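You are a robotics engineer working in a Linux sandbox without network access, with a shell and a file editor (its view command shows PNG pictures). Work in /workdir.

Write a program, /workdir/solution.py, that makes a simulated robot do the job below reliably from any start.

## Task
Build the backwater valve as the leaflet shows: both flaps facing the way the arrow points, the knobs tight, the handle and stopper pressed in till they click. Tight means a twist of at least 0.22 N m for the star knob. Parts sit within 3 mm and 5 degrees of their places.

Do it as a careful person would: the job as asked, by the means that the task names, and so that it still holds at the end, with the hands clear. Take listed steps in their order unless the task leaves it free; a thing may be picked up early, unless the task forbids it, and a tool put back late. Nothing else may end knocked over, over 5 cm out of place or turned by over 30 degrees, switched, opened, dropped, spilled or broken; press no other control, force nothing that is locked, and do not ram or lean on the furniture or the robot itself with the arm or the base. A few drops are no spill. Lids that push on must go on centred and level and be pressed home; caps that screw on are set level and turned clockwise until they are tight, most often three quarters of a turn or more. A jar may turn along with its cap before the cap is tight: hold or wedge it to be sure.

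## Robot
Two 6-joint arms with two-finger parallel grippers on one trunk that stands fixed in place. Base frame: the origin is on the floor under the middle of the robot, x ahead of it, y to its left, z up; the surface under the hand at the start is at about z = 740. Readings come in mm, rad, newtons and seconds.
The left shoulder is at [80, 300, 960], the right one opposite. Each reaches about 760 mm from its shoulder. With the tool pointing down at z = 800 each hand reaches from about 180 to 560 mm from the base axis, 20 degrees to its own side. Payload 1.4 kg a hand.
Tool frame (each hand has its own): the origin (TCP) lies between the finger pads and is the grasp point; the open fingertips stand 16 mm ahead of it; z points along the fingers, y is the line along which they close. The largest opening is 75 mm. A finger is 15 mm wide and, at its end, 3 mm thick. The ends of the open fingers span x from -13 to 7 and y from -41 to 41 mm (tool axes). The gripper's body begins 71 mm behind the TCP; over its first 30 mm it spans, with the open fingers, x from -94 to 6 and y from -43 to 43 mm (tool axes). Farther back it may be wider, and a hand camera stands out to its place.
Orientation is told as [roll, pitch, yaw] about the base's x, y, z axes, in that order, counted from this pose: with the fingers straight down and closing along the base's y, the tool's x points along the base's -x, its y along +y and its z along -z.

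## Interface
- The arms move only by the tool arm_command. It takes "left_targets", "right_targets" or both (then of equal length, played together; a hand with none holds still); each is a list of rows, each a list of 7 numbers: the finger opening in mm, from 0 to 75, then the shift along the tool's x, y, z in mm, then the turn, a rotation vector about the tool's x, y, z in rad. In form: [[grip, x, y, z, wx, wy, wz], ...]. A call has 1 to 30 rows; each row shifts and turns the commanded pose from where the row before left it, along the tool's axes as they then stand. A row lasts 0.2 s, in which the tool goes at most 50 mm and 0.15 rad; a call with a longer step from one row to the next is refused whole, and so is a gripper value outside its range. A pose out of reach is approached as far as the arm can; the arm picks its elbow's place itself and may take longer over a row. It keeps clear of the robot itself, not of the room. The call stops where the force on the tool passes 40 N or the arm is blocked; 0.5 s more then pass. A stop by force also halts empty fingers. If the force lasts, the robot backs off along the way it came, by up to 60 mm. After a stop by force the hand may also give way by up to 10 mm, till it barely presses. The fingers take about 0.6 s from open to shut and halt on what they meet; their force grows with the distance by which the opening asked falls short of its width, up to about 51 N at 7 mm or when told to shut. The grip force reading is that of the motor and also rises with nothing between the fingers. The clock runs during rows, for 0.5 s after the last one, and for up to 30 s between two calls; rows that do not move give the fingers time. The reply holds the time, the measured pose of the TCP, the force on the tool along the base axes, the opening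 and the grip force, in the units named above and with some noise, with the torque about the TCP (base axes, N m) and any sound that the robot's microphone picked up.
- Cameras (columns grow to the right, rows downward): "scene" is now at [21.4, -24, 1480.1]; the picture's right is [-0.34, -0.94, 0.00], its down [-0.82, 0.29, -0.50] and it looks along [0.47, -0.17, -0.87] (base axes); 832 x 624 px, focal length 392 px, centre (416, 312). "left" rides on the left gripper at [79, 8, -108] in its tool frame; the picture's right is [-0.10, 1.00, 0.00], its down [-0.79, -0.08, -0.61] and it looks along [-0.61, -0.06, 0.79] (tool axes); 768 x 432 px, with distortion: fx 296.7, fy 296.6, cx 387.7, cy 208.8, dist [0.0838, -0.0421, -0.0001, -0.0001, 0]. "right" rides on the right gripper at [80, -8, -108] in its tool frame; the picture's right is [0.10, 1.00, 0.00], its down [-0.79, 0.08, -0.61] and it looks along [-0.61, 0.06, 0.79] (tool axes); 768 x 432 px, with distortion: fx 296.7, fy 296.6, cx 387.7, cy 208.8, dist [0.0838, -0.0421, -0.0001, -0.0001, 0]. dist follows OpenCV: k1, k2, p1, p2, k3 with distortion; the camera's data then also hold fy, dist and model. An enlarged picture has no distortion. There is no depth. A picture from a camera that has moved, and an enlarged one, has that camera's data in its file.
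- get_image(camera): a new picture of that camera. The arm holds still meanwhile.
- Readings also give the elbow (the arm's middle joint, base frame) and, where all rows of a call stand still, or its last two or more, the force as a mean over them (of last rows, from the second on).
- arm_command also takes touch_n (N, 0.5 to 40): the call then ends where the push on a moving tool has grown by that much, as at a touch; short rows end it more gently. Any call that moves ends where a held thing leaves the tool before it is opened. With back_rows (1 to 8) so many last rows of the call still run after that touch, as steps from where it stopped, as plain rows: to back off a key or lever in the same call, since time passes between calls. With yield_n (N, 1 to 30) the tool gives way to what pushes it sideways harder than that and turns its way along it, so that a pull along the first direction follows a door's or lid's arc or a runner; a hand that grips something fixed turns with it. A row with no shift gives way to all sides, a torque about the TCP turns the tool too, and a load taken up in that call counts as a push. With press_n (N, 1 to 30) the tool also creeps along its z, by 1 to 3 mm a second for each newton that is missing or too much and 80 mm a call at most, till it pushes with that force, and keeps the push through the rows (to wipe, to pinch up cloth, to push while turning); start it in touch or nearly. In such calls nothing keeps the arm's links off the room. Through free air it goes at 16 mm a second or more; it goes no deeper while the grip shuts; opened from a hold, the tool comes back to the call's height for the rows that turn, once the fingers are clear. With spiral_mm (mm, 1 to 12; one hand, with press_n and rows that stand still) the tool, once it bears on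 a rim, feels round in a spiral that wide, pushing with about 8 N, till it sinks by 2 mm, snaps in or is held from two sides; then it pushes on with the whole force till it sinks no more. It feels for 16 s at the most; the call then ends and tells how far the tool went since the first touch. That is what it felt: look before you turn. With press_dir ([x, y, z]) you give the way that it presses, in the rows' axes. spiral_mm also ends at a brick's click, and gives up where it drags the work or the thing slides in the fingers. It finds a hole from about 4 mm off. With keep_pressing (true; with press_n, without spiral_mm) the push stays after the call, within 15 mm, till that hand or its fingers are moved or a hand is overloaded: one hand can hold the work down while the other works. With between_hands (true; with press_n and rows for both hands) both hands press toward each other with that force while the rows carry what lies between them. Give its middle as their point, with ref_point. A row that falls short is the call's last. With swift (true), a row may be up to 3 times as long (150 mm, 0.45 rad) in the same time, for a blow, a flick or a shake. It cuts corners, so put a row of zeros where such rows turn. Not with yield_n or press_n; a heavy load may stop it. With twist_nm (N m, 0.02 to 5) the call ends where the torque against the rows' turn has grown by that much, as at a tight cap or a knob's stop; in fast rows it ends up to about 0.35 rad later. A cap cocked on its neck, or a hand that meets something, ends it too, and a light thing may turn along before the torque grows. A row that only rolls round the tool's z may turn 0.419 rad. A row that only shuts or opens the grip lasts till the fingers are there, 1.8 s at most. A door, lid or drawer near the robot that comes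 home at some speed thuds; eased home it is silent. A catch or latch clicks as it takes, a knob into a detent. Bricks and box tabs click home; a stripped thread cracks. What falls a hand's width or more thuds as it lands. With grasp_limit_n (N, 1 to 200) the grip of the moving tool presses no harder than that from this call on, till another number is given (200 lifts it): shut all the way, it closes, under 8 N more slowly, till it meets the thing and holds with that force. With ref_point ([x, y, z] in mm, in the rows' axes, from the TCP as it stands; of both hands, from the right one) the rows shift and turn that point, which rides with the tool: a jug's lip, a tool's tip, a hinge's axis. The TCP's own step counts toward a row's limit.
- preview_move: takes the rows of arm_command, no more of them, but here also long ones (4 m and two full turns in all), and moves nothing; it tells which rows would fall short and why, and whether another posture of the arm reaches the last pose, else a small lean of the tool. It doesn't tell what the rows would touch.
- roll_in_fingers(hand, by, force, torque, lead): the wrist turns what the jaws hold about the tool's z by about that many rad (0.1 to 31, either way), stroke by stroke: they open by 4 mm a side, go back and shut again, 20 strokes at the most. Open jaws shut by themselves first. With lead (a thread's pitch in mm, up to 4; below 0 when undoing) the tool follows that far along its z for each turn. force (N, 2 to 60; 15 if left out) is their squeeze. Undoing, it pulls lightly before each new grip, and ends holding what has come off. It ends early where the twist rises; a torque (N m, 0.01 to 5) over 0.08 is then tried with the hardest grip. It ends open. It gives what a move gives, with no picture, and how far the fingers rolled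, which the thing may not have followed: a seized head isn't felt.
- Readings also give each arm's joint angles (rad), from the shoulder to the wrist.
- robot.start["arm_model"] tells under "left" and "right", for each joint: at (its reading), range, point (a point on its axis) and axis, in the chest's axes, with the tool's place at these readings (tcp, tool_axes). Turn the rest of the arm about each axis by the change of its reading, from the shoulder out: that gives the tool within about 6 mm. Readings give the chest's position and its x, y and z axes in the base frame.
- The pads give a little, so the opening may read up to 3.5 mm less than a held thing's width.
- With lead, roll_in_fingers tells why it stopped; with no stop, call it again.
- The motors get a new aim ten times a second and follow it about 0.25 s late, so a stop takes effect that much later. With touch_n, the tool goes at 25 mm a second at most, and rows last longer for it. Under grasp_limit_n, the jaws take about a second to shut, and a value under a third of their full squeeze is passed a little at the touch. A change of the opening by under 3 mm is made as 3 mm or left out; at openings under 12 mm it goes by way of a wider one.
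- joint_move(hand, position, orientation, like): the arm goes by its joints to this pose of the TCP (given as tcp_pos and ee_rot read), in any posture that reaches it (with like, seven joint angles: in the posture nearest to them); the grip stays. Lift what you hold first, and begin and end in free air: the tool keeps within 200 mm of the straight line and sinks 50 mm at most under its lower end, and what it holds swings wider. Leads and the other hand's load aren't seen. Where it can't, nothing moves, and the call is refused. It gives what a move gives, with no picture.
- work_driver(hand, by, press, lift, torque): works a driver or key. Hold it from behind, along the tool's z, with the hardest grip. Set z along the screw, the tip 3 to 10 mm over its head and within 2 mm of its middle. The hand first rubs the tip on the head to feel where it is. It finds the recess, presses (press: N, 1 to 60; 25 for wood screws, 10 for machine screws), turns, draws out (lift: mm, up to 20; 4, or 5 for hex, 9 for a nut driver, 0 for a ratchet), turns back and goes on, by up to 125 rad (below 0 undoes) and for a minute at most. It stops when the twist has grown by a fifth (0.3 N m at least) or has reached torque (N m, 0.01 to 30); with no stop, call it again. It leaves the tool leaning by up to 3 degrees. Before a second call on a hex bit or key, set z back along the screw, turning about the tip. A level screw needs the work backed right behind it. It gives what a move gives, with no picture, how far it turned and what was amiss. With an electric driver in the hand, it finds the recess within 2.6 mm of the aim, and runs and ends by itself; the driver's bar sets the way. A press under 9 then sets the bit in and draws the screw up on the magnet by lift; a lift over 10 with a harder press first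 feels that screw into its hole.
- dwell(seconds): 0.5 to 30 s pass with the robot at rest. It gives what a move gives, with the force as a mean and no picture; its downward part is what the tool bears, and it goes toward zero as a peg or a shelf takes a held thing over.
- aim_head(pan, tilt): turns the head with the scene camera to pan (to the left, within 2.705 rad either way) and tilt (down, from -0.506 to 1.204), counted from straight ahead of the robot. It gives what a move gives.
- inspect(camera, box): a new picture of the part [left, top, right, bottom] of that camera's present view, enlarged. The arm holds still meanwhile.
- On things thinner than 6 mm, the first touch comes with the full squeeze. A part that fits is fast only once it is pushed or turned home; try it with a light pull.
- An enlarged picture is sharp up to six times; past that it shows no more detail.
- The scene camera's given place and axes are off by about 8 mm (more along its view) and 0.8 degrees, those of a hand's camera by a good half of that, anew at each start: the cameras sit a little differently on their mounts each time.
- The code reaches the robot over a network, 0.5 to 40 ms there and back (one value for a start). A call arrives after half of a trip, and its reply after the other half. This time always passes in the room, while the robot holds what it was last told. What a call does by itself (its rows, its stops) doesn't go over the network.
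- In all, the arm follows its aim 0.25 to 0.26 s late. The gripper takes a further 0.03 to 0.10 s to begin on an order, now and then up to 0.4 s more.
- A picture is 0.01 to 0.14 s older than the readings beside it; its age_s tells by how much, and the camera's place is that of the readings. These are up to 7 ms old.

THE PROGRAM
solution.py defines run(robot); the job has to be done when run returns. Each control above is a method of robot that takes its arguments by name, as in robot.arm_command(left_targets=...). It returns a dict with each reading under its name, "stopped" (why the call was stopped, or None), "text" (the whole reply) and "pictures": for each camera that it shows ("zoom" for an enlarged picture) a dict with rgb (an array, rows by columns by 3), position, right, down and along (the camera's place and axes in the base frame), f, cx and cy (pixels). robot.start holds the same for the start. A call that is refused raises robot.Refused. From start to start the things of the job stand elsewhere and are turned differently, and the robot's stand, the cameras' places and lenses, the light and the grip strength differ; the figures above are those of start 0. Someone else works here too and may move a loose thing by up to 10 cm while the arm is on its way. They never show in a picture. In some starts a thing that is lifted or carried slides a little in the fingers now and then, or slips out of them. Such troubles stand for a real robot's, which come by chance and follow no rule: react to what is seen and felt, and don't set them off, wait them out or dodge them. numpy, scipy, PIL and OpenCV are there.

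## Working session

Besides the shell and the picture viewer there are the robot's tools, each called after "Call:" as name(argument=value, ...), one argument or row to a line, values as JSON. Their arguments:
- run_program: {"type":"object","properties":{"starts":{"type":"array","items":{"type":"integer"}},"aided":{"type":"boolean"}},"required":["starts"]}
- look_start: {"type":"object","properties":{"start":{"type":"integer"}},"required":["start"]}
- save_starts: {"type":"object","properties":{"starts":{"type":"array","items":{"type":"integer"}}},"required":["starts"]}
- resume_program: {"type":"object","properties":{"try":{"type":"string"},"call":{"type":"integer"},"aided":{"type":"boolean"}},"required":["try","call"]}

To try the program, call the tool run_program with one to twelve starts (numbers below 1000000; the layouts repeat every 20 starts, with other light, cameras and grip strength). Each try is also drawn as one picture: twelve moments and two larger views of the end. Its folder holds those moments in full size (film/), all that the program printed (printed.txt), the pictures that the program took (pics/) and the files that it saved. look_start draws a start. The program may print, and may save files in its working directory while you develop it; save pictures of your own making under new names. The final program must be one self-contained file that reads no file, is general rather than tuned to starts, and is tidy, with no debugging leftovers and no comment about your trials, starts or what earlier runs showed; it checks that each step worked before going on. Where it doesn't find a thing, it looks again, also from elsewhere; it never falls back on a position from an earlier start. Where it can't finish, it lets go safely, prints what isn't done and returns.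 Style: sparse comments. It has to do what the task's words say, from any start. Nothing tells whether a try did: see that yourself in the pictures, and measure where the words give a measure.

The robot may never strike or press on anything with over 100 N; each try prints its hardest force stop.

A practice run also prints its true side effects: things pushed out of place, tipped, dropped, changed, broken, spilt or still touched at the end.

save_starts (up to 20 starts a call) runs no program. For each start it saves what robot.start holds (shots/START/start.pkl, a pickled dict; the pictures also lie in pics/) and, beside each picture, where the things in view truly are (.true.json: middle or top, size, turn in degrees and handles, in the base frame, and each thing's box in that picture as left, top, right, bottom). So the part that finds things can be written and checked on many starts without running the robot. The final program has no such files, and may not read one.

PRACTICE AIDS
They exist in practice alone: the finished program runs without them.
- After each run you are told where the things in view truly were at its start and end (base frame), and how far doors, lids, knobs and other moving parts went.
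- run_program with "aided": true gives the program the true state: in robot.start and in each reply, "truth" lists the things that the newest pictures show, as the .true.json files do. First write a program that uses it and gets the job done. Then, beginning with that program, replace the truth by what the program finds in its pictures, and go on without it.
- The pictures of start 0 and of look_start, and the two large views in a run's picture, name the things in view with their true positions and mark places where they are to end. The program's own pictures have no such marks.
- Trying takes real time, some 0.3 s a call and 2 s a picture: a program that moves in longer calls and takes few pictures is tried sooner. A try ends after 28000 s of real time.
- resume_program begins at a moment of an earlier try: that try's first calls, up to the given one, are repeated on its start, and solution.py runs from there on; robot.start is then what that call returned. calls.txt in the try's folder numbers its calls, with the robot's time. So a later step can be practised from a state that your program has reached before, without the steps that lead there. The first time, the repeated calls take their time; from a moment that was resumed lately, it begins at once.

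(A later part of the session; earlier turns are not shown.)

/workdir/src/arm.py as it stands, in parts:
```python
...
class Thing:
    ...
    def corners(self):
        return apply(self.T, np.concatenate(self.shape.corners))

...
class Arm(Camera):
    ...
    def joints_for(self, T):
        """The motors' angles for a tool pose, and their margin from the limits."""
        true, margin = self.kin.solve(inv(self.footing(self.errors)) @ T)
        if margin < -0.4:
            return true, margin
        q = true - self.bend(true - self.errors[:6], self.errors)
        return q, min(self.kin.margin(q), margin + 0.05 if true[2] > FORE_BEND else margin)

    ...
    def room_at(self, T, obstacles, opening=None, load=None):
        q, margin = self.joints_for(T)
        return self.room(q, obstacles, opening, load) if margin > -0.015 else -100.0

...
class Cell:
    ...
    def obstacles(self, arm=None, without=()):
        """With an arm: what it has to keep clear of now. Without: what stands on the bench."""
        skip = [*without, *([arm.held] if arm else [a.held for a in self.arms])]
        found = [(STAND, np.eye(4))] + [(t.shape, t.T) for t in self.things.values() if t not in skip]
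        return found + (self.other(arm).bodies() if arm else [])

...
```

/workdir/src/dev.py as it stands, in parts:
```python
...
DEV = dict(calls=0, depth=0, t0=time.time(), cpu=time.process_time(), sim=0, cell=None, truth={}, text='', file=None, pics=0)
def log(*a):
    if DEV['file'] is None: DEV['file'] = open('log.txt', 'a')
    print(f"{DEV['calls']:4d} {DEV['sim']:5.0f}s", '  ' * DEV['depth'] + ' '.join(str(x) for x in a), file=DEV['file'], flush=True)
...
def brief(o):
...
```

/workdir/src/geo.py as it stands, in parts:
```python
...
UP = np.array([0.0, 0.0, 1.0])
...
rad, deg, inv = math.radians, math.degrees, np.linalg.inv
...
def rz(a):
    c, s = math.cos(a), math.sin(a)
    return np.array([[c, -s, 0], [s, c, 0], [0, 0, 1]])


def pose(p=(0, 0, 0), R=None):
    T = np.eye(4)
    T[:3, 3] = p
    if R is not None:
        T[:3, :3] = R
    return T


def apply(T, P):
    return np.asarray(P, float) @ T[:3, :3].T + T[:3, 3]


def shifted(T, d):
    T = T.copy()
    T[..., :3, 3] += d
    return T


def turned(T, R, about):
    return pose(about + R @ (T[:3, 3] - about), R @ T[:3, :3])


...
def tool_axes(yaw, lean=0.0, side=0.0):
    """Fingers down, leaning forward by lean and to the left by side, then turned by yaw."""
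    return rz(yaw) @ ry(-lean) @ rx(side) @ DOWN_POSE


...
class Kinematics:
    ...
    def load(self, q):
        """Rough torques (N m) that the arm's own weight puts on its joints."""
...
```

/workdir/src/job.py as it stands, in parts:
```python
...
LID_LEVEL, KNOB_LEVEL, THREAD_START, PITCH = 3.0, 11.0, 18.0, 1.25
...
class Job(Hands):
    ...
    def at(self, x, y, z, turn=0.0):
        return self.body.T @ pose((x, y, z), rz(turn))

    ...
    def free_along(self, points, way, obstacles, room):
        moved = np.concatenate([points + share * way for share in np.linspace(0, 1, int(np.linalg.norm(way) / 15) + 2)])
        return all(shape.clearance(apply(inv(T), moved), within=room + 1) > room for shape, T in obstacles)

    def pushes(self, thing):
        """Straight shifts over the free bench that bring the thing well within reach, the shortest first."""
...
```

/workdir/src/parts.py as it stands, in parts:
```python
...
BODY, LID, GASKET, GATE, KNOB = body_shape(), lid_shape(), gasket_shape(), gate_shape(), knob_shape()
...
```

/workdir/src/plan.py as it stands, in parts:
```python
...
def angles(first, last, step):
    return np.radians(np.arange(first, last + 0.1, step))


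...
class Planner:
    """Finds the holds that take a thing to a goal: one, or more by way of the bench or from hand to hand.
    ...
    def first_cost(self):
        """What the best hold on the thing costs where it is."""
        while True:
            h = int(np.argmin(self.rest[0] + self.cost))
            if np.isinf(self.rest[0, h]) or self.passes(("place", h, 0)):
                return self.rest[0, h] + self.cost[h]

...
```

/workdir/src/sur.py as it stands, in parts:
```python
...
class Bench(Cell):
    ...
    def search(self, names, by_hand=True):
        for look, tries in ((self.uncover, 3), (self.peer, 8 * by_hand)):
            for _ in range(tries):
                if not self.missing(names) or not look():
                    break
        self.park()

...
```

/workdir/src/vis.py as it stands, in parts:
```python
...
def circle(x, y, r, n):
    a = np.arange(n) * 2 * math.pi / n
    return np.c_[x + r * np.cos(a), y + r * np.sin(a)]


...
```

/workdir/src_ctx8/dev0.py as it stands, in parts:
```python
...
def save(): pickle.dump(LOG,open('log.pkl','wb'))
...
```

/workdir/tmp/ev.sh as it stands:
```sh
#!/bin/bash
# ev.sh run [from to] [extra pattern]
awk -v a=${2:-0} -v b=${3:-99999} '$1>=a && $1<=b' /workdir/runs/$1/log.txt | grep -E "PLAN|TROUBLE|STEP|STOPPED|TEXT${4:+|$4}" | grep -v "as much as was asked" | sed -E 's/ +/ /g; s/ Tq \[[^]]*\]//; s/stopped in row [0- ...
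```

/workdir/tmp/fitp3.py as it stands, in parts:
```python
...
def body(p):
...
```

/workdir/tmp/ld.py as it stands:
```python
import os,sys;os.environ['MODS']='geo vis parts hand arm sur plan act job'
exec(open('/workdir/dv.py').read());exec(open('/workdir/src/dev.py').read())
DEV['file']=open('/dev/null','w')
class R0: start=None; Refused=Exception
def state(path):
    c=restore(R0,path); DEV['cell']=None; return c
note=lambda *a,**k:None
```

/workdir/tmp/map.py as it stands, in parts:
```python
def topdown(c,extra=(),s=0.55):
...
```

```bash
cd /workdir; grep -n "no longer" runs/027_start9/log.txt | head; awk '/STEP knob 1/,/STEP knob 2/' runs/027_start9/log.txt | sed -E 's/ +/ /g; s/ Tq \[[^]]*\]//' | grep -E "send|PLAN|start_thread|gauge <|TROUBLE|clasp" | cut -c1-170 | awk 'NR<=16 || NR%4==0 || /TROUBLE|PLAN|start_thread/' | head -60
```

```text
684: 432   904s   TROUBLE in screw : the knob 1 is no longer on its stud
 276 519s PLAN knob 1 1.3 cpu 0.0: (take left w37([-1,1,12] 52)) put <-97.0,77.0,18.0 y24 t0>
 283 533s clasp left knob 1 w37([-1,1,12] 52) -> None | at [-182. -105.6 -128.5] lag [ 0.6 -0.1 0.1] open 36.2 F [-0. -0. 0.] 
 285 534s PLAN knob 1 1.2 cpu 0.0: put <-97.0,77.0,18.0 y24 t0>
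 309 580s send {} | at [-100.5 66.2 38.6] lag [ 4.8 -3.5 7.8] open 35.8 F [-0. 0. 1.]
 309 580s start_thread left <-101.7,67.1,38.5 y-102 t127> [642.14 2.44 907.84]
 310 582s send {'twist_nm': 0.25} | at [-104.4 69. 37.8] lag [ 4.9 -3.7 9.6] open 35.8 F [-6. 2. 2.]
 312 585s `start_thread -> 0.40 
 313 586s send {'twist_nm': 0.25} | at [-106.6 71.6 39.5] lag [-0.1 -0. 1. ] open 35.8 F [ 1. -2. 1.]
 315 591s send {'twist_nm': 0.25} | at [-104.1 70.7 40.1] lag [-0.9 -2.5 1.6] open 36.2 F [-3. -1. -1.]
 317 596s send {'twist_nm': 0.25} | at [-105.7 71.8 39.3] lag [ 0.2 -0.9 0.9] open 36.2 F [ 0. -0. -0.]
 319 602s send {'twist_nm': 0.25} | at [-104.8 70.1 39.4] lag [-1.6 -1.8 1.1] open 36.2 F [-6. 1. -0.]
 321 607s send {'twist_nm': 0.25} | at [-105.6 72.1 40.5] lag [ 0.4 -1. 2.4] open 36.2 F [-1. 1. 0.]
 323 612s send {'twist_nm': 0.25} | at [-104.8 69.8 40. ] lag [-1.8 -1.8 2. ] open 36.2 F [-1. -1. -0.]
 325 618s send {'twist_nm': 0.25} | at [-105.6 71.5 40.7] lag [-0.2 -1. 2.8] open 36.2 F [-3. 0. 0.]
 327 623s send {'twist_nm': 0.25} | at [-105.1 69.5 39.6] lag [-2.1 -1.5 1.8] open 36.2 F [-1. -0. -1.]
 329 629s send {'twist_nm': 0.25} | at [-104.8 71.2 39.3] lag [-0.4 -1.8 1.7] open 36.2 F [-0. 1. 0.]
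 337 650s send {'twist_nm': 0.25} | at [-105.6 71. 40. ] lag [-0.6 -1. 2.9] open 36.5 F [-4. 2. 0.]
 345 671s send {'twist_nm': 0.25} | at [-105.4 70. 39.8] lag [-1.7 -1.2 3.2] open 36.8 F [-2. 1. -1.]
 353 692s send {'twist_nm': 0.25} | at [-104.6 70.2 39.6] lag [-1.4 -2. 3.5] open 37.1 F [ 0. -0. 0.]
 361 712s send {'twist_nm': 0.25} | at [-104.9 68.8 39.7] lag [-2.9 -1.7 4. ] open 37.1 F [-3. 1. 1.]
 369 732s send {'twist_nm': 0.25} | at [-104.9 68. 39.6] lag [-3.7 -1.6 4.4] open 37.1 F [-1. 1. 0.]
 377 754s send {'twist_nm': 0.25} | at [-103.8 67.2 39.4] lag [-4.5 -2.7 4.7] open 37.1 F [2. 1. 3.]
 385 775s send {'twist_nm': 0.25} | at [-104.1 66.5 37.9] lag [-5.2 -2.4 3.7] open 37.1 F [-2. 1. 0.]
 393 796s send {'twist_nm': 0.25} | at [-103.7 66.3 38.5] lag [-5.4 -2.8 4.8] open 36.8 F [-1. 1. 1.]
 401 819s send {'twist_nm': 0.25} | at [-103.4 65.6 37.9] lag [-6.2 -3.1 4.7] open 35.8 F [-3. 3. -0.]
 409 839s send {'twist_nm': 0.25} | at [-104.1 64.7 38.5] lag [-7.1 -2.4 5.8] open 35.5 F [-5. 3. 1.]
 417 862s send {'twist_nm': 0.25} | at [-104.2 64.4 39.3] lag [-7.4 -2.3 7.1] open 35.2 F [1. 0. 3.]
 425 883s send {'twist_nm': 0.25} | at [-103.7 65. 38.2] lag [-6.8 -2.8 6.5] open 35.5 F [-3. 3. 0.]
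 432 904s TROUBLE in screw : the knob 1 is no longer on its stud
 469 986s PLAN knob 1 1.5 cpu 0.0: (take left w38([0,1,12] 52)) put <-97.0,73.5,15.0 y-31 t0>
 479 1003s start_thread left <-99.3,66.7,32.9 y-103 t127> [642.14 2.44 902.51]
 480 1006s send {'twist_nm': 0.25} | at [-104.5 68.4 31.5] lag [ 5.7 -1.5 8.9] open 36.8 F [-2. 0. 2.]
 482 1008s `start_thread -> 0.38 
```

```bash
cd /workdir; cat src/hand.py; ls runs/027_start9/state*; cat > tmp/t8.py <<'E'
exec(open('/workdir/tmp/ld.py').read())
import glob
f=sorted(glob.glob('/workdir/runs/027_start9/state_*.pkl'),key=lambda s:int(s.split('_')[-1][:-4]))
f=[x for x in f if int(x.split('_')[-1][:-4])<280][-1]
c=state(f)
arm=c.arms[0]
axis=c.at(-97,77,18)[:3,3]
R=c.body.T[:3,:3]@tool_axes(rad(78),rad(53))
T=pose(c.at(-101.7,67.1,38.5)[:3,3],R); DEV['cell']=c; print(brief(T))
for dz in (0,-4,-7):
  for a in angles(-12,48,6):
    P=shifted(turned(T,rz(-a),axis),dz*UP)
    q,m=arm.joints_for(P); 
    print(dz,round(deg(a)),q.round(2),round(float(m),3), 'cam',apply(inv(c.body.T)@P,(92,8,-120)).round(0),'room',round(arm.room_at(P,c.obstacles(without=[c.things['knob 1']]),36),1))
E
python3 tmp/t8.py; awk '/STEP knob 1/,/STEP knob 2/' runs/027_start9/log.txt | sed -E 's/ +/ /g; s/ Tq \[[^]]*\]//' | awk '$1>=425 && $1<=530' | grep -E "send|examine|spot|TROUBLE|clasp" | cut -c1-150 | head -40
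```

```text
# ---------------------------------------------------------------- the hands

FINGER_LEVELS = [(16, -5, 2.8), (13, -9, 3.2), (-17, -30, 6.3), (-34, -41, 13.2), (-46, -50, 19), (-52, -60, 25), (-62, -92, 27)]
OPEN = 75.0
TIPS = vec(0, 0, 12)
CAMERA_SIDE = {"left": 8.0, "right": -8.0}


@functools.lru_cache(None)
def hand_shape(hand, opening):
    """In tool axes; with no hand named, without the camera."""
    s = Shape()
    for side in (-1, 1):
        for levels in (FINGER_LEVELS[:3], FINGER_LEVELS[2:5], FINGER_LEVELS[4:]):
            s.hull([(x, side * (opening / 2 + y), z) for z, back, thick in levels for x in (back, 6.5) for y in (0, thick)])
    wide = max(opening / 2 + 27, 45)
    s.box(-94, 10, -wide, wide, -80, -60, False).box(-95, 12, -44.5, 44.5, -101, -80, False)
    s.solid(circle(-44, 0, 32, 12), -205, -100)
    if hand:
        y = CAMERA_SIDE[hand]
        s.hull([(x, y + d, z + e) for x, z in ((-15, -135), (88, -121)) for d in (-7, 7) for e in (-7, 7)])
        s.hull(list(itertools.product((-13, 13), repeat=3)), pose((89, y, -120), ry(-0.657)))
    z = np.arange(16.0, -18, -3)
    back, thick = (np.interp(-z, [-level[0] for level in FINGER_LEVELS], [level[k] for level in FINGER_LEVELS]) for k in (1, 2))
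    rim = np.r_[np.c_[back, thick, z], np.c_[0 * z + 6.5, thick, z], [(x, 2.8, 16) for x in (-2, 1, 4)]]
    s.cloud = np.concatenate([s.cloud] + [(rim * (1, k, 1) + (0, opening / 2, 0)) * (1, side, 1) for k in (0, 1) for side in (-1, 1)])
    return s


def finger_outline():
    """The open fingers' edges as the hand's own camera sees them."""
    s, half = Shape(), OPEN / 2
    for side in (-1, 1):
        inner = [(4.2, 15.5), (-7.5, 14), (-12.8, 8), (-19.5, 0), (-25.2, -10), (-31.8, -20), (-40.6, -34)]
        outer = [(3.9, 3.1, 15), (5.4, 3.3, 8), (5.9, 4.4, 0), (5.9, 6.1, -10), (7.9, 6.2, -17), (7.9, 10, -26), (7.9, 14.9, -38)]
        s.path([(x, side * half, z) for x, z in inner]).path([(x, side * (half + y), z) for x, y, z in outer])
        for _ in range(8):
            s.path([(4.2, side * (half + 0.6), 16), (4.2, side * (half + 2), 16)])
    s.corners.append(np.reshape(s.lines, (-1, 3)))
    return s


def link_balls(joints):
    """Balls (centre, radius) that cover the elbow, the forearm, the wrist and its motor."""
    _, elbow, forearm, pitch, wrist, motor = joints
    return np.c_[np.r_[np.linspace(forearm, pitch, 8), [elbow, (pitch + wrist) / 2, wrist, motor]], [42] * 7 + [44, 52, 36, 33, 41]]


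def link_shape(joints):
    s = Shape()
    for a, b, r in zip(joints, joints[1:], (58, 55, 48, 45, 44)):
        s.hull([p + r * unit(vec(*d)) for p in (a, b) for d in itertools.product((-1, 0, 1), repeat=3) if sum(map(abs, d)) in (1, 3)])
    return s
runs/027_start9/state_117.pkl
runs/027_start9/state_184.pkl
runs/027_start9/state_231.pkl
runs/027_start9/state_275.pkl
runs/027_start9/state_490.pkl
runs/027_start9/state_59.pkl
runs/027_start9/state_598.pkl
runs/027_start9/state_703.pkl
runs/027_start9/state_803.pkl
runs/027_start9/state_878.pkl
runs/027_start9/state_928.pkl
<-101.7,67.1,38.5 y-102 t127>
0 -12 [-0.56  1.07  0.63  0.6  -0.46 -0.36] 0.097 cam [-108.  -85.   37.] room 8.3
0 -6 [-0.54  1.01  0.76  0.51 -0.37 -0.28] 0.171 cam [-124.  -83.   37.] room 10.8
0 0 [-0.52  0.97  0.83  0.44 -0.27 -0.19] 0.225 cam [-141.  -79.   37.] room 11.6
0 6 [-0.5   0.95  0.88  0.41 -0.17 -0.12] 0.26 cam [-157.  -74.   37.] room 11.6
0 12 [-0.47  0.94  0.89  0.39 -0.07 -0.04] 0.275 cam [-172.  -67.   37.] room 11.3
0 18 [-0.45  0.95  0.89  0.39  0.03  0.04] 0.27 cam [-187.  -58.   37.] room 11.2
0 24 [-0.43  0.96  0.86  0.42  0.14  0.12] 0.245 cam [-201.  -48.   37.] room 11.3
0 30 [-0.41  0.99  0.8   0.46  0.24  0.2 ] 0.201 cam [-213.  -36.   37.] room 11.6
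0 36 [-0.39  1.04  0.7   0.54  0.33  0.28] 0.137 cam [-224.  -23.   37.] room 11.6
0 42 [-0.37  1.12  0.53  0.66  0.43  0.37] 0.055 cam [-234.  -10.   37.] room 11.3
0 48 [-0.35  1.27  0.24  0.85  0.51  0.46] -0.046 cam [-242.    5.   37.] room -100.0
-4 -12 [-0.56  1.07  0.65  0.58 -0.46 -0.36] 0.109 cam [-108.  -85.   33.] room 4.3
-4 -6 [-0.54  1.01  0.77  0.49 -0.37 -0.28] 0.183 cam [-124.  -83.   33.] room 8.7
-4 0 [-0.52  0.97  0.85  0.43 -0.27 -0.19] 0.237 cam [-141.  -79.   33.] room 8.7
-4 6 [-0.5   0.95  0.89  0.39 -0.17 -0.12] 0.272 cam [-157.  -74.   33.] room 8.7
-4 12 [-0.47  0.94  0.91  0.38 -0.07 -0.04] 0.287 cam [-172.  -67.   33.] room 8.7
-4 18 [-0.45  0.95  0.9   0.38  0.03  0.04] 0.282 cam [-187.  -58.   33.] room 8.7
-4 24 [-0.43  0.96  0.87  0.4   0.14  0.12] 0.257 cam [-201.  -48.   33.] room 8.7
-4 30 [-0.41  0.99  0.81  0.45  0.24  0.2 ] 0.213 cam [-213.  -36.   33.] room 8.7
-4 36 [-0.39  1.04  0.72  0.52  0.33  0.28] 0.149 cam [-224.  -23.   33.] room 8.7
-4 42 [-0.37  1.11  0.56  0.64  0.43  0.37] 0.066 cam [-234.  -10.   33.] room 8.7
-4 48 [-0.35  1.27  0.24  0.85  0.51  0.46] -0.035 cam [-242.    5.   33.] room -100.0
-7 -12 [-0.56  1.07  0.67  0.57 -0.46 -0.36] 0.118 cam [-108.  -85.   30.] room 3.7
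-7 -6 [-0.54  1.01  0.79  0.48 -0.37 -0.28] 0.192 cam [-124.  -83.   30.] room 5.7
-7 0 [-0.52  0.97  0.86  0.42 -0.27 -0.19] 0.246 cam [-141.  -79.   30.] room 5.7
-7 6 [-0.5   0.95  0.9   0.38 -0.17 -0.12] 0.281 cam [-157.  -74.   30.] room 5.7
-7 12 [-0.47  0.94  0.92  0.36 -0.07 -0.04] 0.296 cam [-172.  -67.   30.] room 5.7
-7 18 [-0.45  0.95  0.91  0.37  0.03  0.04] 0.291 cam [-187.  -58.   30.] room 5.7
-7 24 [-0.43  0.96  0.88  0.39  0.14  0.12] 0.266 cam [-201.  -48.   30.] room 5.7
-7 30 [-0.41  0.99  0.83  0.44  0.24  0.2 ] 0.222 cam [-213.  -36.   30.] room 5.7
-7 36 [-0.39  1.04  0.73  0.51  0.33  0.28] 0.158 cam [-224.  -23.   30.] room 5.7
-7 42 [-0.37  1.11  0.58  0.62  0.43  0.37] 0.075 cam [-234.  -10.   30.] room 5.7
-7 48 [-0.35  1.28  0.24  0.84  0.51  0.46] -0.026 cam [-242.    5.   30.] room -100.0
 425 883s send {'twist_nm': 0.25} | at [-103.7 65. 38.2] lag [-6.8 -2.8 6.5] open 35.5 F [-3. 3. 0.]
 427 888s send {'twist_nm': 0.25} | at [-105. 65.8 36.5] lag [-6. -1.5 4.8] open 37.1 F [-2. 2. -1.]
 429 893s send {'twist_nm': 0.25} | at [-106.3 64. 38.2] lag [-7.8 -0.2 6.5] open 33.0 F [-4. 5. 2.]
 431 899s send {'twist_nm': 0.25} | at [-105. 64.4 38.6] lag [-7.4 -1.5 6.9] open 36.8 F [-6. 4. 1.]
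 432 904s TROUBLE in screw : the knob 1 is no longer on its stud
 468 986s examine knob 1 <-97.0,77.0,15.0 y-0 t0> (1.50 0.30)
 469 986s ~ examine KNOB sup 0.88 n 150 moved [ 0.1 -0. -3.4 -0.3 0.5 5. ]
 469 986s `examine -> True 
 473 996s ~ spot KNOB sup 0.84 n 130 moved [ 3.5 -1.1 -3.7 -0.2 -0.1 0.5]
 473 996s spot left knob 1 (8 8 2.50 0.01 0.01 0.10) -> <-95.9,77.0,11.3 y5 t0> 
 477 1000s ~ spot KNOB sup 0.76 n 162 moved [-0.4 -0. 1.2 -0.2 -0.9 -0. ]
 477 1000s spot left knob 1 (8 8 2.50 0.01 0.01 0.10) -> <-95.8,76.8,12.5 y5 t1> 
 479 1003s clasp left knob 1 w38([0,1,12] 52) -> None | at [-100.5 66.7 32.8] lag [ 0.2 2.2 -1.3] open 36.8 F [ 2. -1. 2.] 
 480 1006s send {'twist_nm': 0.25} | at [-104.5 68.4 31.5] lag [ 5.7 -1.5 8.9] open 36.8 F [-2. 0. 2.]
 483 1010s send {'twist_nm': 0.25} | at [-103.9 68.6 32.6] lag [0. 0. 0.] open 36.8 F [1. 0. 3.]
 485 1012s send {'twist_nm': 0.36} | at [-103.9 68.4 31.8] lag [0. 0. 0.] open 36.8 F [1. 0. 1.]
 489 1023s examine knob 1 <-97.0,77.0,11.0 y-21 t0> (1.50 0.30)
 490 1023s ~ examine KNOB sup 0.86 n 148 moved [ 0.1 -0.1 0.5 -0.2 0.2 -0.8]
 490 1023s `examine -> True 
```

```bash
cd /workdir; for r in 027_start1 027_start3 027_start9 027_start14; do python3 - $r <<'E'
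import re,sys
cur=[];out=[]
for l in open(f'/workdir/runs/{sys.argv[1]}/log.txt'):
    if ' screw ' in l and 'TROUBLE' not in l and '`' not in l:
        cur=[l.split('screw')[1].strip()];out.append(cur)
    m=re.search(r"send \{'twist_nm.*lag \[([^]]*)\] open (\S+)",l)
    if m and out and any(float(x) for x in m[1].split()): cur.append((' '.join(m[1].split()),m[2]))
for c in out: print(sys.argv[1][4:],c[0],len(c)-1,*[f'[{a}]' for a,b in c[2::max(1,len(c)//5)]])
E
done
```

```text
start1 left (-97.00 77.00) 0.63 60 [0.2 -0.5 0.4] [1.6 -1.5 2.9] [1.7 -1.9 2.1] [2.1 -1.8 1.5] [-0.1 -1.9 1.5]
start1 right (97.00 77.00) 1.26 14 [-13.2 -4. -23.4] [-10.3 -4.2 -20.6] [-12.5 -5.1 -22.8] [-11.6 -3.6 -22.3] [-13.5 -5.4 -23.7]
start1 right (97.00 77.00) 1.26 15 [0.5 -0.2 0.6] [0.6 -0.8 1.3] [-0. 0.1 -0.9] [-0.2 -0.1 0.4] [-0.5 0.8 0.8]
start1 left (-97.00 -77.00) 1.26 30 [-0. -0.1 0.6] [-0.6 0.7 1.3] [-0.1 2. 1.4] [-0.6 1.3 1.9] [-0.5 2.2 3.7]
start1 right (97.00 -77.00) 1.26 30 [0.6 -1.4 0.3] [0.9 -2.1 -0.] [0.4 -1.4 0.7] [-1.1 -1.7 0.1] [-1.1 -1.1 -0.5]
start3 left (-97.00 77.00) 1.26 30 [1.1 0.5 0.7] [0.6 1. -2.8] [2. -0.5 -1.2] [2.3 -0.2 -1.3] [2.7 0.5 -3.]
start3 right (97.00 77.00) 0.63 60 [-0.7 -0.1 0.6] [1. -0.9 -0.4] [0.4 -2.9 -0.3] [-0.5 -3.5 -2.5] [-0.7 -4.6 -5.8]
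start3 left (-97.00 -77.00) 1.26 30 [-0.5 -0.5 0.6] [-0.4 -1.3 1.3] [-0.9 -0.2 0.1] [-1. -1.2 0.8] [-1.2 0.4 0.]
start3 right (97.00 -77.00) 1.26 30 [0.5 -0.5 0.7] [1.1 -0.8 2.8] [0.8 0.1 3.8] [1.1 1.1 5.6] [3.3 0.9 6.3]
start9 left (-97.00 77.00) 0.63 61 [-0.1 -0. 1.] [-0.6 -1. 2.9] [-2.9 -1.7 4.] [-5.2 -2.4 3.7] [-7.1 -2.4 5.8]
start9 left (-97.00 77.00) 0.63 1
start9 right (97.00 77.00) 1.26 30 [0.6 -1.6 0.9] [2.5 -0.9 0.3] [4. -0.8 -0.9] [5.5 -0.9 -1.2] [6.6 -1.3 -2.]
start9 left (-97.00 -77.00) 1.26 32 [0.2 -0.5 -0.] [1.2 -3.1 1.] [1.4 -3.1 1.7] [1.2 -1.6 1.4] [-0.4 -1.4 1.8] [0.5 -0.9 2.3]
start9 right (97.00 -77.00) 1.26 30 [-0.3 -0.2 -0.1] [0.3 -1.1 1.5] [0. -1.1 4.4] [-0.1 -0.4 6.3] [-0.2 -0.7 7.8]
start14 left (-97.00 77.00) 1.26 31 [0.1 -1.8 0.7] [-0.7 -0.9 -0.6] [-0.8 -0.1 0.2] [-1. 1.5 -0.7] [-0.7 2. -0.9]
start14 left (97.00 77.00) 1.26 30 [0.2 -1. 1.2] [0.6 -2.6 0.2] [0.1 -2.9 0.2] [-0. -2.5 -0.3] [-0.5 -2.9 0.2]
start14 left (-97.00 -77.00) 1.26 30 [-0.3 -0.1 0.3] [-0.2 0. -1.] [-0.2 -1.2 -0.4] [-0.5 -1.5 -0.8] [-0.7 -2.7 -0.4]
start14 left (97.00 -77.00) 1.26 30 [0.3 -0.3 1.] [0.2 -0.4 -0.5] [0.8 -0.8 -1.2] [0.2 -0.9 -1.7] [1.3 -0.6 -2.3]
```

```bash
cd /workdir; grep -n "^def \|^class \|    def " src/vis.py; sed -n '/^def likely_poses/,$p' src/vis.py; sed -n '/^Sort = /,$p' src/parts.py
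```

```text
5:class Shape:
8:    def __init__(self):
11:    def hull(self, points, frame=None):
17:    def solid(self, outline, z0, z1, frame=None):
20:    def path(self, points, frame=None, closed=False):
25:    def loop(self, outline, z, frame=None):
28:    def box(self, x0, x1, y0, y1, z0, z1, edges=True):
36:    def ring(self, x, y, r, z, frame=None):
39:    def drum(self, x, y, r, z0, z1, frame=None, rings=(0, 1), sides=True):
47:    def rounded(self, low, high, r):
54:    def add(self, other, T=np.eye(4), edges=True):
63:    def planes(self):
67:    def cloud(self):
79:    def bounds(self):
83:    def distance(self, P):
87:    def clearance(self, P, radius=0.0, within=60.0):
92:    def hides(self, P, eye, grow=-0.4):
111:    def segments(self, eye):
123:    def samples(self, eye, step):
136:def rectangle(x0, x1, y0, y1):
140:def circle(x, y, r, n):
150:def camera_pose(picture):
155:def colour_masks(rgb):
170:def patches(mask, opening=3):
176:class View:
179:    def __init__(self, picture, T=None):
194:    def without(self, *names):
199:    def project(self, P):
203:    def ray(self, uv):
207:    def on_plane(self, uv, z):
211:    def inside(self, uv, border=3):
214:    def sees(self, P):
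222:    def edges_of(self, shape, T, spacing=5.0):
232:    def pixels(self, point, mm):
235:    def doubt(self, W):
239:    def information(self, shape, T, centre):
247:    def pick(self, image, uv):
251:    def nearness(self, radius):
265:    def colour(self, name):
270:    def share(self, shape, T, colour):
277:    def floor(self, z):
284:    def whole(self, mask):
287:    def contrast(self, uv, normal, reach):
295:def strength(g):
299:def jacobian(view, W, normal, centre):
306:class Fit:
307:    def __init__(self, T, support=0.0, count=0, info=np.zeros((6, 6)), centre=np.zeros(3)):
310:    def spread(self):
315:def stiffness(sizes, R=np.eye(3)):
321:def fit_edges(shape, T, views, loose, reach=12, centre=None, prior=None, spacing=5.0):
355:def edge_score(maps, u, v, normal):
361:def likely_poses(shape, T, view, stiff, centre, keep):
373:    def scores(x):
376:    def distinct(x, count):
391:def find_edges(shape, T, views, loose, centre=None, keep=3, spacing=5.0):
397:    def merit(fit):
404:def sweep(shape, rests, view, seen, centre, radius, keep=5):
def likely_poses(shape, T, view, stiff, centre, keep):
    """Twists of the shape, within what stiff allows, that bring its edges near those in the picture."""
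    P, uv, normal = view.edges_of(shape, T, 5.0)
    if len(P) < 12:
        return []
    pick, rng = np.linspace(0, len(P) - 1, min(len(P), 160)).astype(int), np.random.default_rng(0)
    W, uv, normal = apply(T, P[pick]), uv[pick], normal[pick]
    Ju, Jv, J = (jacobian(view, W, n, centre) for n in (np.tile((1.0, 0), (len(W), 1)), np.tile((0, 1.0), (len(W), 1)), normal))
    metric, spread = J.T @ J / len(J), np.linalg.inv(stiff)
    sizes = np.sqrt(np.abs(np.linalg.eigvals(spread @ metric)))
    radius = next((r for r in (2, 3, 4, 6, 8, 12) if np.prod(np.maximum(2.5 * sizes / r, 1)) < 500), 16)

    def scores(x):
        return edge_score(view.nearness(radius), uv[:, 0] + x @ Ju.T, uv[:, 1] + x @ Jv.T, normal) - 0.004 * ((x @ stiff) * x).sum(-1)

    def distinct(x, count):
        x, chosen = x[np.argsort(-scores(x))[:400]], []
        while len(x) and len(chosen) < count:
            chosen.append(x[0])
            x = x[(((x - x[0]) @ metric) * (x - x[0])).sum(1) > 1.5 * radius ** 2]
        return np.array(chosen)

    x = distinct(np.r_[np.zeros((1, 6)), 1.25 * rng.normal(size=(5000, 6)) @ np.linalg.cholesky(spread).T], 16)
    for radius in [r for r in (16, 12, 8, 6, 4, 3, 3, 2) if r <= radius]:
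        near = x[:, None] + rng.normal(size=(len(x), 100, 6)) @ np.linalg.cholesky(np.linalg.inv(2 * stiff + 4 * metric / radius ** 2)).T
        near[:, 0] = x
        x = near[np.arange(len(x)), scores(near).argmax(1)]
    return distinct(x, keep)


def find_edges(shape, T, views, loose, centre=None, keep=3, spacing=5.0):
    """The best of the fits that begin at the likely poses in the first view."""
    centre, stiff = apply(T, sum(shape.bounds) / 2) if centre is None else centre, stiffness(loose)
    fits = [fit_edges(shape, twisted(T, x, centre), views, stiff, 8, centre + x[:3], T, spacing)
            for x in likely_poses(shape, T, views[0], stiff, centre, keep)]

    def merit(fit):
        x = twist_between(T, fit.T, centre)
        return fit.support - 0.004 * x @ stiff @ x

    return max(fits, key=merit, default=Fit(T, centre=centre))


def sweep(shape, rests, view, seen, centre, radius, keep=5):
    """Tries a shape's rests at all turns and places within the radius, against the pixels seen; returns the best fits."""
    size, scale = np.linalg.norm((shape.bounds[1] - shape.bounds[0])[:2]) / 2, view.pixels(centre, 1.0)
    reach = next((r for r in (2, 3, 4, 6, 8, 12) if 11 * r > max(radius, 0.8 * size) * scale), 16)
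    step, bare = reach / scale, view.without(*view.blocks)
    grid = vec(*itertools.product(range(-30, 31), range(-30, 31), [0])) * step
    grid, maps, found = grid[np.linalg.norm(grid, axis=1) <= radius + step / 2], view.nearness(reach) * seen[::2, ::2], []
    facing = math.atan2(*(centre - view.T[:3, 3])[1::-1]) - math.pi / 2
    middle = sum(shape.bounds) / 2
    for rest, period in rests:
        under = view.on_plane(view.project(centre), apply(rest, middle)[2]) * (1, 1, 0)
        for yaw in np.linspace(-period / 2, period / 2, int(period * size / step / 1.2) + 1, endpoint=False):
            T = pose(under, rz(facing + yaw)) @ rest
            P, _, normal = bare.edges_of(shape, T, 3.0)
            if len(P) > 11:
                some = np.linspace(0, len(P) - 1, min(len(P), 120)).astype(int)
                score = edge_score(maps, *np.moveaxis(view.project(apply(T, P[some]) + grid[:, None]), 2, 0), normal[some])
                found.append((score.max(), shifted(T, grid[score.argmax()])))
    chosen, corners = [], np.concatenate(shape.corners)
    for _, T in sorted(found, key=lambda f: -f[0]):
        if len(chosen) < keep and all(np.abs(apply(T, corners) - apply(other, corners)).max() > 2.5 * step for other in chosen):
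            chosen.append(T)
    fits = [fit_edges(shape, T, [view], AT_REST, min(12, 2 * reach), apply(T, middle), spacing=3) for T in chosen]
    return sorted(fits, key=lambda fit: -fit.support)
Sort = collections.namedtuple("Sort", "shape colour area support rests marks level", defaults=[None, TABLE])


def rest(shape, period, R=np.eye(3), level=TABLE):
    middle, lowest = R @ sum(shape.bounds) / 2, (np.concatenate(shape.corners) @ R[2]).min()
    return pose((-middle[0], -middle[1], level - lowest), R), rad(period)


def tipped(shape, *tilts):
    return [rest(shape, 360, ry(-rad(tilt))) for tilt in tilts]


GATE_SORT = Sort(GATE, "other", 14000, 0.5, [rest(GATE, 360, ry(rad(2)), TABLE + 10)] + tipped(GATE, 88, -93), gate_marks())
KNOB_SORT = Sort(KNOB, "dark", 1100, 0.58, [rest(KNOB, 72), rest(KNOB, 72, rx(math.pi))] + tipped(KNOB, 59, 90))
BODY_SORT = Sort(BODY, "orange", 60000, 0.55, [(pose((0, 0, FLANGE)), 2 * math.pi)], flow_marks())
GATES, KNOBS = ["steel gate", "black gate"], [f"knob {k + 1}" for k in range(4)]
SORTS = {
    "leaflet": Sort(LEAFLET, "white", 90000, 0.45, [rest(LEAFLET, 140)]),
    "lid": Sort(LID, "orange", 36000, 0.55, [rest(LID, 360)], lid_marks()),
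    "gasket": Sort(GASKET, "dark", 17000, 0.55, [rest(GASKET, 180, level=TABLE + 16), rest(GASKET, 180)]),
    **dict.fromkeys(GATES, GATE_SORT),
    **dict.fromkeys(KNOBS, KNOB_SORT),
    "handle": Sort(HANDLE, "red", 1200, 0.52, [rest(HANDLE, 360, rx(rad(98))), rest(HANDLE, 180), rest(HANDLE, 180, rx(math.pi))]),
    "stopper": Sort(STOPPER, "yellow", 1000, 0.55, [rest(STOPPER, 0), rest(STOPPER, 0, rx(math.pi))] + tipped(STOPPER, 64, 106)),
    "block": Sort(BLOCK, "other", 500, 0.62, [rest(BLOCK, 90)]),
}
```

```bash
cd /workdir; cat tmp/map.py | head -30; cat tmp/t7.py; cat tmp/t5.py
```

```text
def topdown(c,extra=(),s=0.55):
    im=np.full((int(1000*s),int(1500*s),3),255,np.uint8)
    def px(P): P=np.atleast_2d(P);return np.c_[(750-P[:,1])*s,(1000-P[:,0])*s].round().astype(np.int32)
    T,h=c.top;cv2.polylines(im,[px(apply(T,np.c_[rectangle(-h[0],h[0],-h[1],h[1]),np.zeros(4)]))],True,(200,200,200))
    for n,t in list(c.things.items()):
        for p in t.shape.corners: cv2.polylines(im,[cv2.convexHull(px(apply(t.T,p)))],True,(0,0,0))
        cv2.putText(im,n[:1]+n[-1:] if 'knob' in n else n[:4],tuple(map(int,px(t.middle())[0])),0,.4,(255,0,0))
    for sh,T,col in extra:
        for p in sh.corners: cv2.polylines(im,[cv2.convexHull(px(apply(T,p)))],True,col)
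    for a in c.arms:
        for r in (5,620,680): cv2.circle(im,tuple(map(int,px(a.kin.base)[0])),int(r*s),(0,160,0))
    return im
exec(open('/workdir/tmp/ld.py').read())
exec('def desc(p):'+open('/workdir/tmp/plantest.py').read().split('def desc(p):')[1].split('def goals')[0])
c=state(sys.argv[1]);k=c.things['knob 1'];g=c.things['gasket']
print((inv(c.body.T)@k.T)[:3,3],[(p@c.body.T[:3,:3]).round() for p in c.pushes(k)])
G=list(c.sweeps(k,g))
def slant(P):
    R=(inv(c.body.T)@P[1])[:3,:3];n=R[:,2]*np.sign(R[0,2]);return round(deg(math.atan2(n[1],n[0]))/5)*5
for s in sorted(set(slant(P) for _,P in G)):
    GG=[(0,P) for _,P in G if slant(P)==s];t=time.time()
    try: pl=Planner(c,g,GG);p=pl.solve();print(s,len(GG),round(pl.total,1),desc(p),(inv(c.body.T)@p[-1][1][1])[:3,3].round(),deg(tilt_of(p[-1][1][1])),round(time.time()-t))
    except Trouble as e: print(s,len(GG),e)
exec(open('/workdir/tmp/plantest.py').read().split("if __name__")[0]);exec(open('/workdir/tmp/map.py').read())
i=int(sys.argv[1]);c=cell(i);c.things['leaflet'].T=c.at(*{8:(336,313,-150,rad(-14)),18:(360,286,-150,rad(-20))}[i])
for g,x in zip(GATES,SLOTS): c.things[g].T=c.at(x,0,FLOOR)
k=c.things['knob 1'];t=time.time()
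print({n:c.within_reach(c.things[n]) for n in KNOBS+['handle','stopper']},time.time()-t)
print([(p@c.body.T[:3,:3]).round() for p in c.pushes(k)],time.time()-t)
g=c.things['gasket'];G=list(c.sweeps(k,g));print(len(G),time.time()-t)
pl=Planner(c,g,G);print('feasible',np.isfinite(pl.put).any(1).sum(),np.isfinite(pl.put).sum(),time.time()-t)
p=pl.solve();print(pl.total,desc(p),time.time()-t,len(pl.checked))
P=p[-1][1];print([ (inv(c.body.T)@x)[:3,3].round() for x in P],(inv(c.body.T)@P[1])[:3,:3])
arm,grip=[s for s in p if s[0] in('take','pass')][-1][-2:]
print([round(float(arm.joints_for(x@grip.T)[1]),2) for x in P],[round(arm.room_at(x@grip.T,pl.obstacles,grip.width),1) for x in P])
ex=[(GASKET,P[j],(0,0,255)) for j in (1,3)]+[(arm.shape(grip.width),P[j]@grip.T,(255,0,255)) for j in (1,3)]
Image.fromarray(topdown(c,ex)).save(f'/workdir/tmp/m{i}.png')
g.T=P[-1];arm.held=g;arm.hold=grip;arm.grasp=inv(grip.T)
pl=Planner(c,g,goals(c,'gasket'));p=pl.solve();print('then',pl.total,desc(p))
```

```bash
cd /workdir; cat > tmp/t9.py <<'E'
exec(open('/workdir/tmp/ld.py').read());exec(open('/workdir/tmp/map.py').read())
from PIL import Image
ims=[]
for f in ('runs/027_start8/state_182.pkl','runs/025_start18/state_184.pkl'):
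    c=state('/workdir/'+f);k=c.things['knob 1']
    for t in c.things.values(): t.missed=[]
    print(f,(inv(c.body.T)@k.T)[:3,3].round(),[(p@c.body.T[:3,:3]).round() for p in c.pushes(k)])
    im=topdown(c,s=0.9)
    for x in range(-200,320,20):
        for y in range(60,330,20):
            P=c.at(x,y,0)[:3,3]; sh=(P-k.T[:3,3])*(1,1,0)
            if c.free_along(k.corners()+sh,np.zeros(3),c.obstacles(without=[k]),3):
                tr=Thing(k.name,k.shape,shifted(k.T,sh));pl=Planner(c,tr,[]);pl.obstacles=c.obstacles(without=[k])+[(LID,c.at(0,0,LID_LEVEL))]
                v=pl.first_cost()
                cv2.circle(im,(int((750-P[1])*.9),int((1000-P[0])*.9)),3,(0,200,0) if v<1 else (255,160,0) if v<3.5 else (255,0,0),-1)
    ims.append(im[100:620,300:1200])
Image.fromarray(np.concatenate(ims)).save('/workdir/tmp/a.png')
E
time python3 tmp/t9.py
```

```text
runs/027_start8/state_182.pkl [  22.  173. -150.] [array([180.,   0.,   0.]), array([197., -35.,   0.])]
runs/025_start18/state_184.pkl [ -20.  154. -150.] [array([220.,   0.,   0.]), array([217., -38.,   0.])]
real	0m28.859s
user	0m28.556s
sys	0m0.360s
```

View /workdir/tmp/a.png

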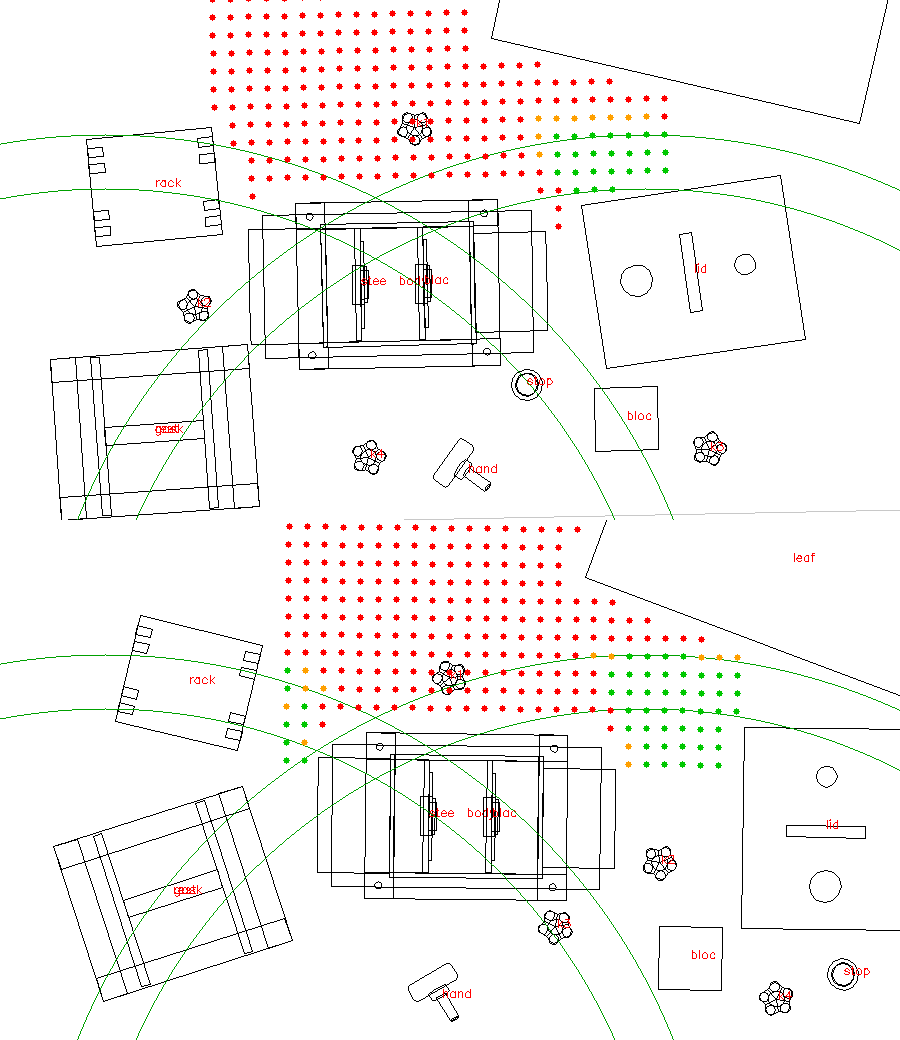

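```bash
cd /workdir; grep -n "LEAFLET\|^KNOB\|^GASKET\|def knob" -A1 src/parts.py | head -30; sed -n '/^def knob_shape/,/^$/p' src/parts.py; time python3 tmp/t7.py /workdir/runs/027_start8/state_182.pkl
```

```text
84:def knob_shape():
85-    """A lobe lies along x."""
--
119:HANDLE, STOPPER, RACK, LEAFLET = handle_shape(), stopper_shape(), rack_shape(), leaflet_shape()
120-BLOCK = Shape().box(-35, 35, -35, 35, 0, 34).ring(0, 0, 7, 34)
--
137:KNOB_SORT = Sort(KNOB, "dark", 1100, 0.58, [rest(KNOB, 72), rest(KNOB, 72, rx(math.pi))] + tipped(KNOB, 59, 90))
138-BODY_SORT = Sort(BODY, "orange", 60000, 0.55, [(pose((0, 0, FLANGE)), 2 * math.pi)], flow_marks())
--
141:    "leaflet": Sort(LEAFLET, "white", 90000, 0.45, [rest(LEAFLET, 140)]),
142-    "lid": Sort(LID, "orange", 36000, 0.55, [rest(LID, 360)], lid_marks()),
def knob_shape():
    """A lobe lies along x."""
    a = np.arange(60) * math.pi / 30
    star = (16.8 + 2.45 * np.cos(5 * a))[:, None] * np.c_[np.cos(a), np.sin(a)]
    s = Shape().loop(star * 1.005, 25.1).loop(star * 0.99, 12.35).drum(0, 0, 8.85, 0, 12.35, rings=(0,))
    for k in range(5):
        s.solid(np.r_[[(0, 0)], star[np.arange(-6, 7, 2) + 12 * k] * 0.98], 12.5, 24.9)
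        s.drum(LOBE_AT, 0, LOBE, 13.4, 24.1, pose(R=rz(k * FIFTH)), ())
    return s

[  21.77  173.38 -150.12] [array([180.,   0.,   0.]), array([197., -35.,   0.])]
-45 10 3.7 Lw28([-96,0,-4] 0) PASS t78 Rw28([96,-20,-1] 30) put-39 s0 [-18. 199. -34.] 90.00000000000001 5
25 6 2.8 Rw28([96,-40,1] 52) put-41 s0 [-14. 183. -36.] 80.0 0
30 14 2.5 Rw28([96,-40,1] 52) put-46 s0 [  1. 194. -41.] 70.0 0
35 26 4.2 Lw28([-96,0,-4] 0) PASS t89 Rw28([96,-20,1] 68) put-41 s0 [-16. 186. -36.] 80.0 3
real	0m17.962s
user	0m18.302s
sys	0m0.491s
```

```bash
cd /workdir; sed -n '/^def leaflet_shape/,/^$/p' src/parts.py; python3 - <<'E'
import json
for t in json.load(open('/workdir/shots/8/pics/000_scene.true.json'))['things'] if isinstance(json.load(open('/workdir/shots/8/pics/000_scene.true.json')),dict) else json.load(open('/workdir/shots/8/pics/000_scene.true.json')):
    if 'leaf' in t['name']: print(t)
E
tmp/ev.sh 027_start8 182 300 | cut -c1-200 | head -30
```

```text
def leaflet_shape():
    board = [(-210, -96, 0), (210, -96, 0), (210, 38, 265), (-210, 38, 265)]
    return Shape().path(board, closed=True).hull(board + [(-210, 97, 0), (210, 97, 0)])

 182 372s === STEP gasket
 184 372s PLAN gasket 7.7: (take right w28([96,-40,1] 52)) put <196.2,183.2,-35.9 y25 t80>
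 195 401s PLAN gasket 6.6: put <228.6,198.3,-49.5 y25 t60>
 214 441s TROUBLE in fetch : no way found to get at the knob 2
 220 441s TROUBLE in fetch : no way found to get at the knob 2
 226 441s PLAN gasket 1.6: put <-0.0,0.0,8.5 y0 t0>
 258 509s === STEP lid
 261 509s PLAN lid 0.0: (take right w14([-3,11,18] 52)) put <-0.0,0.0,3.0 y0 t0>
 274 528s PLAN lid 0.0: put <-0.0,0.0,3.0 y0 t0>
```

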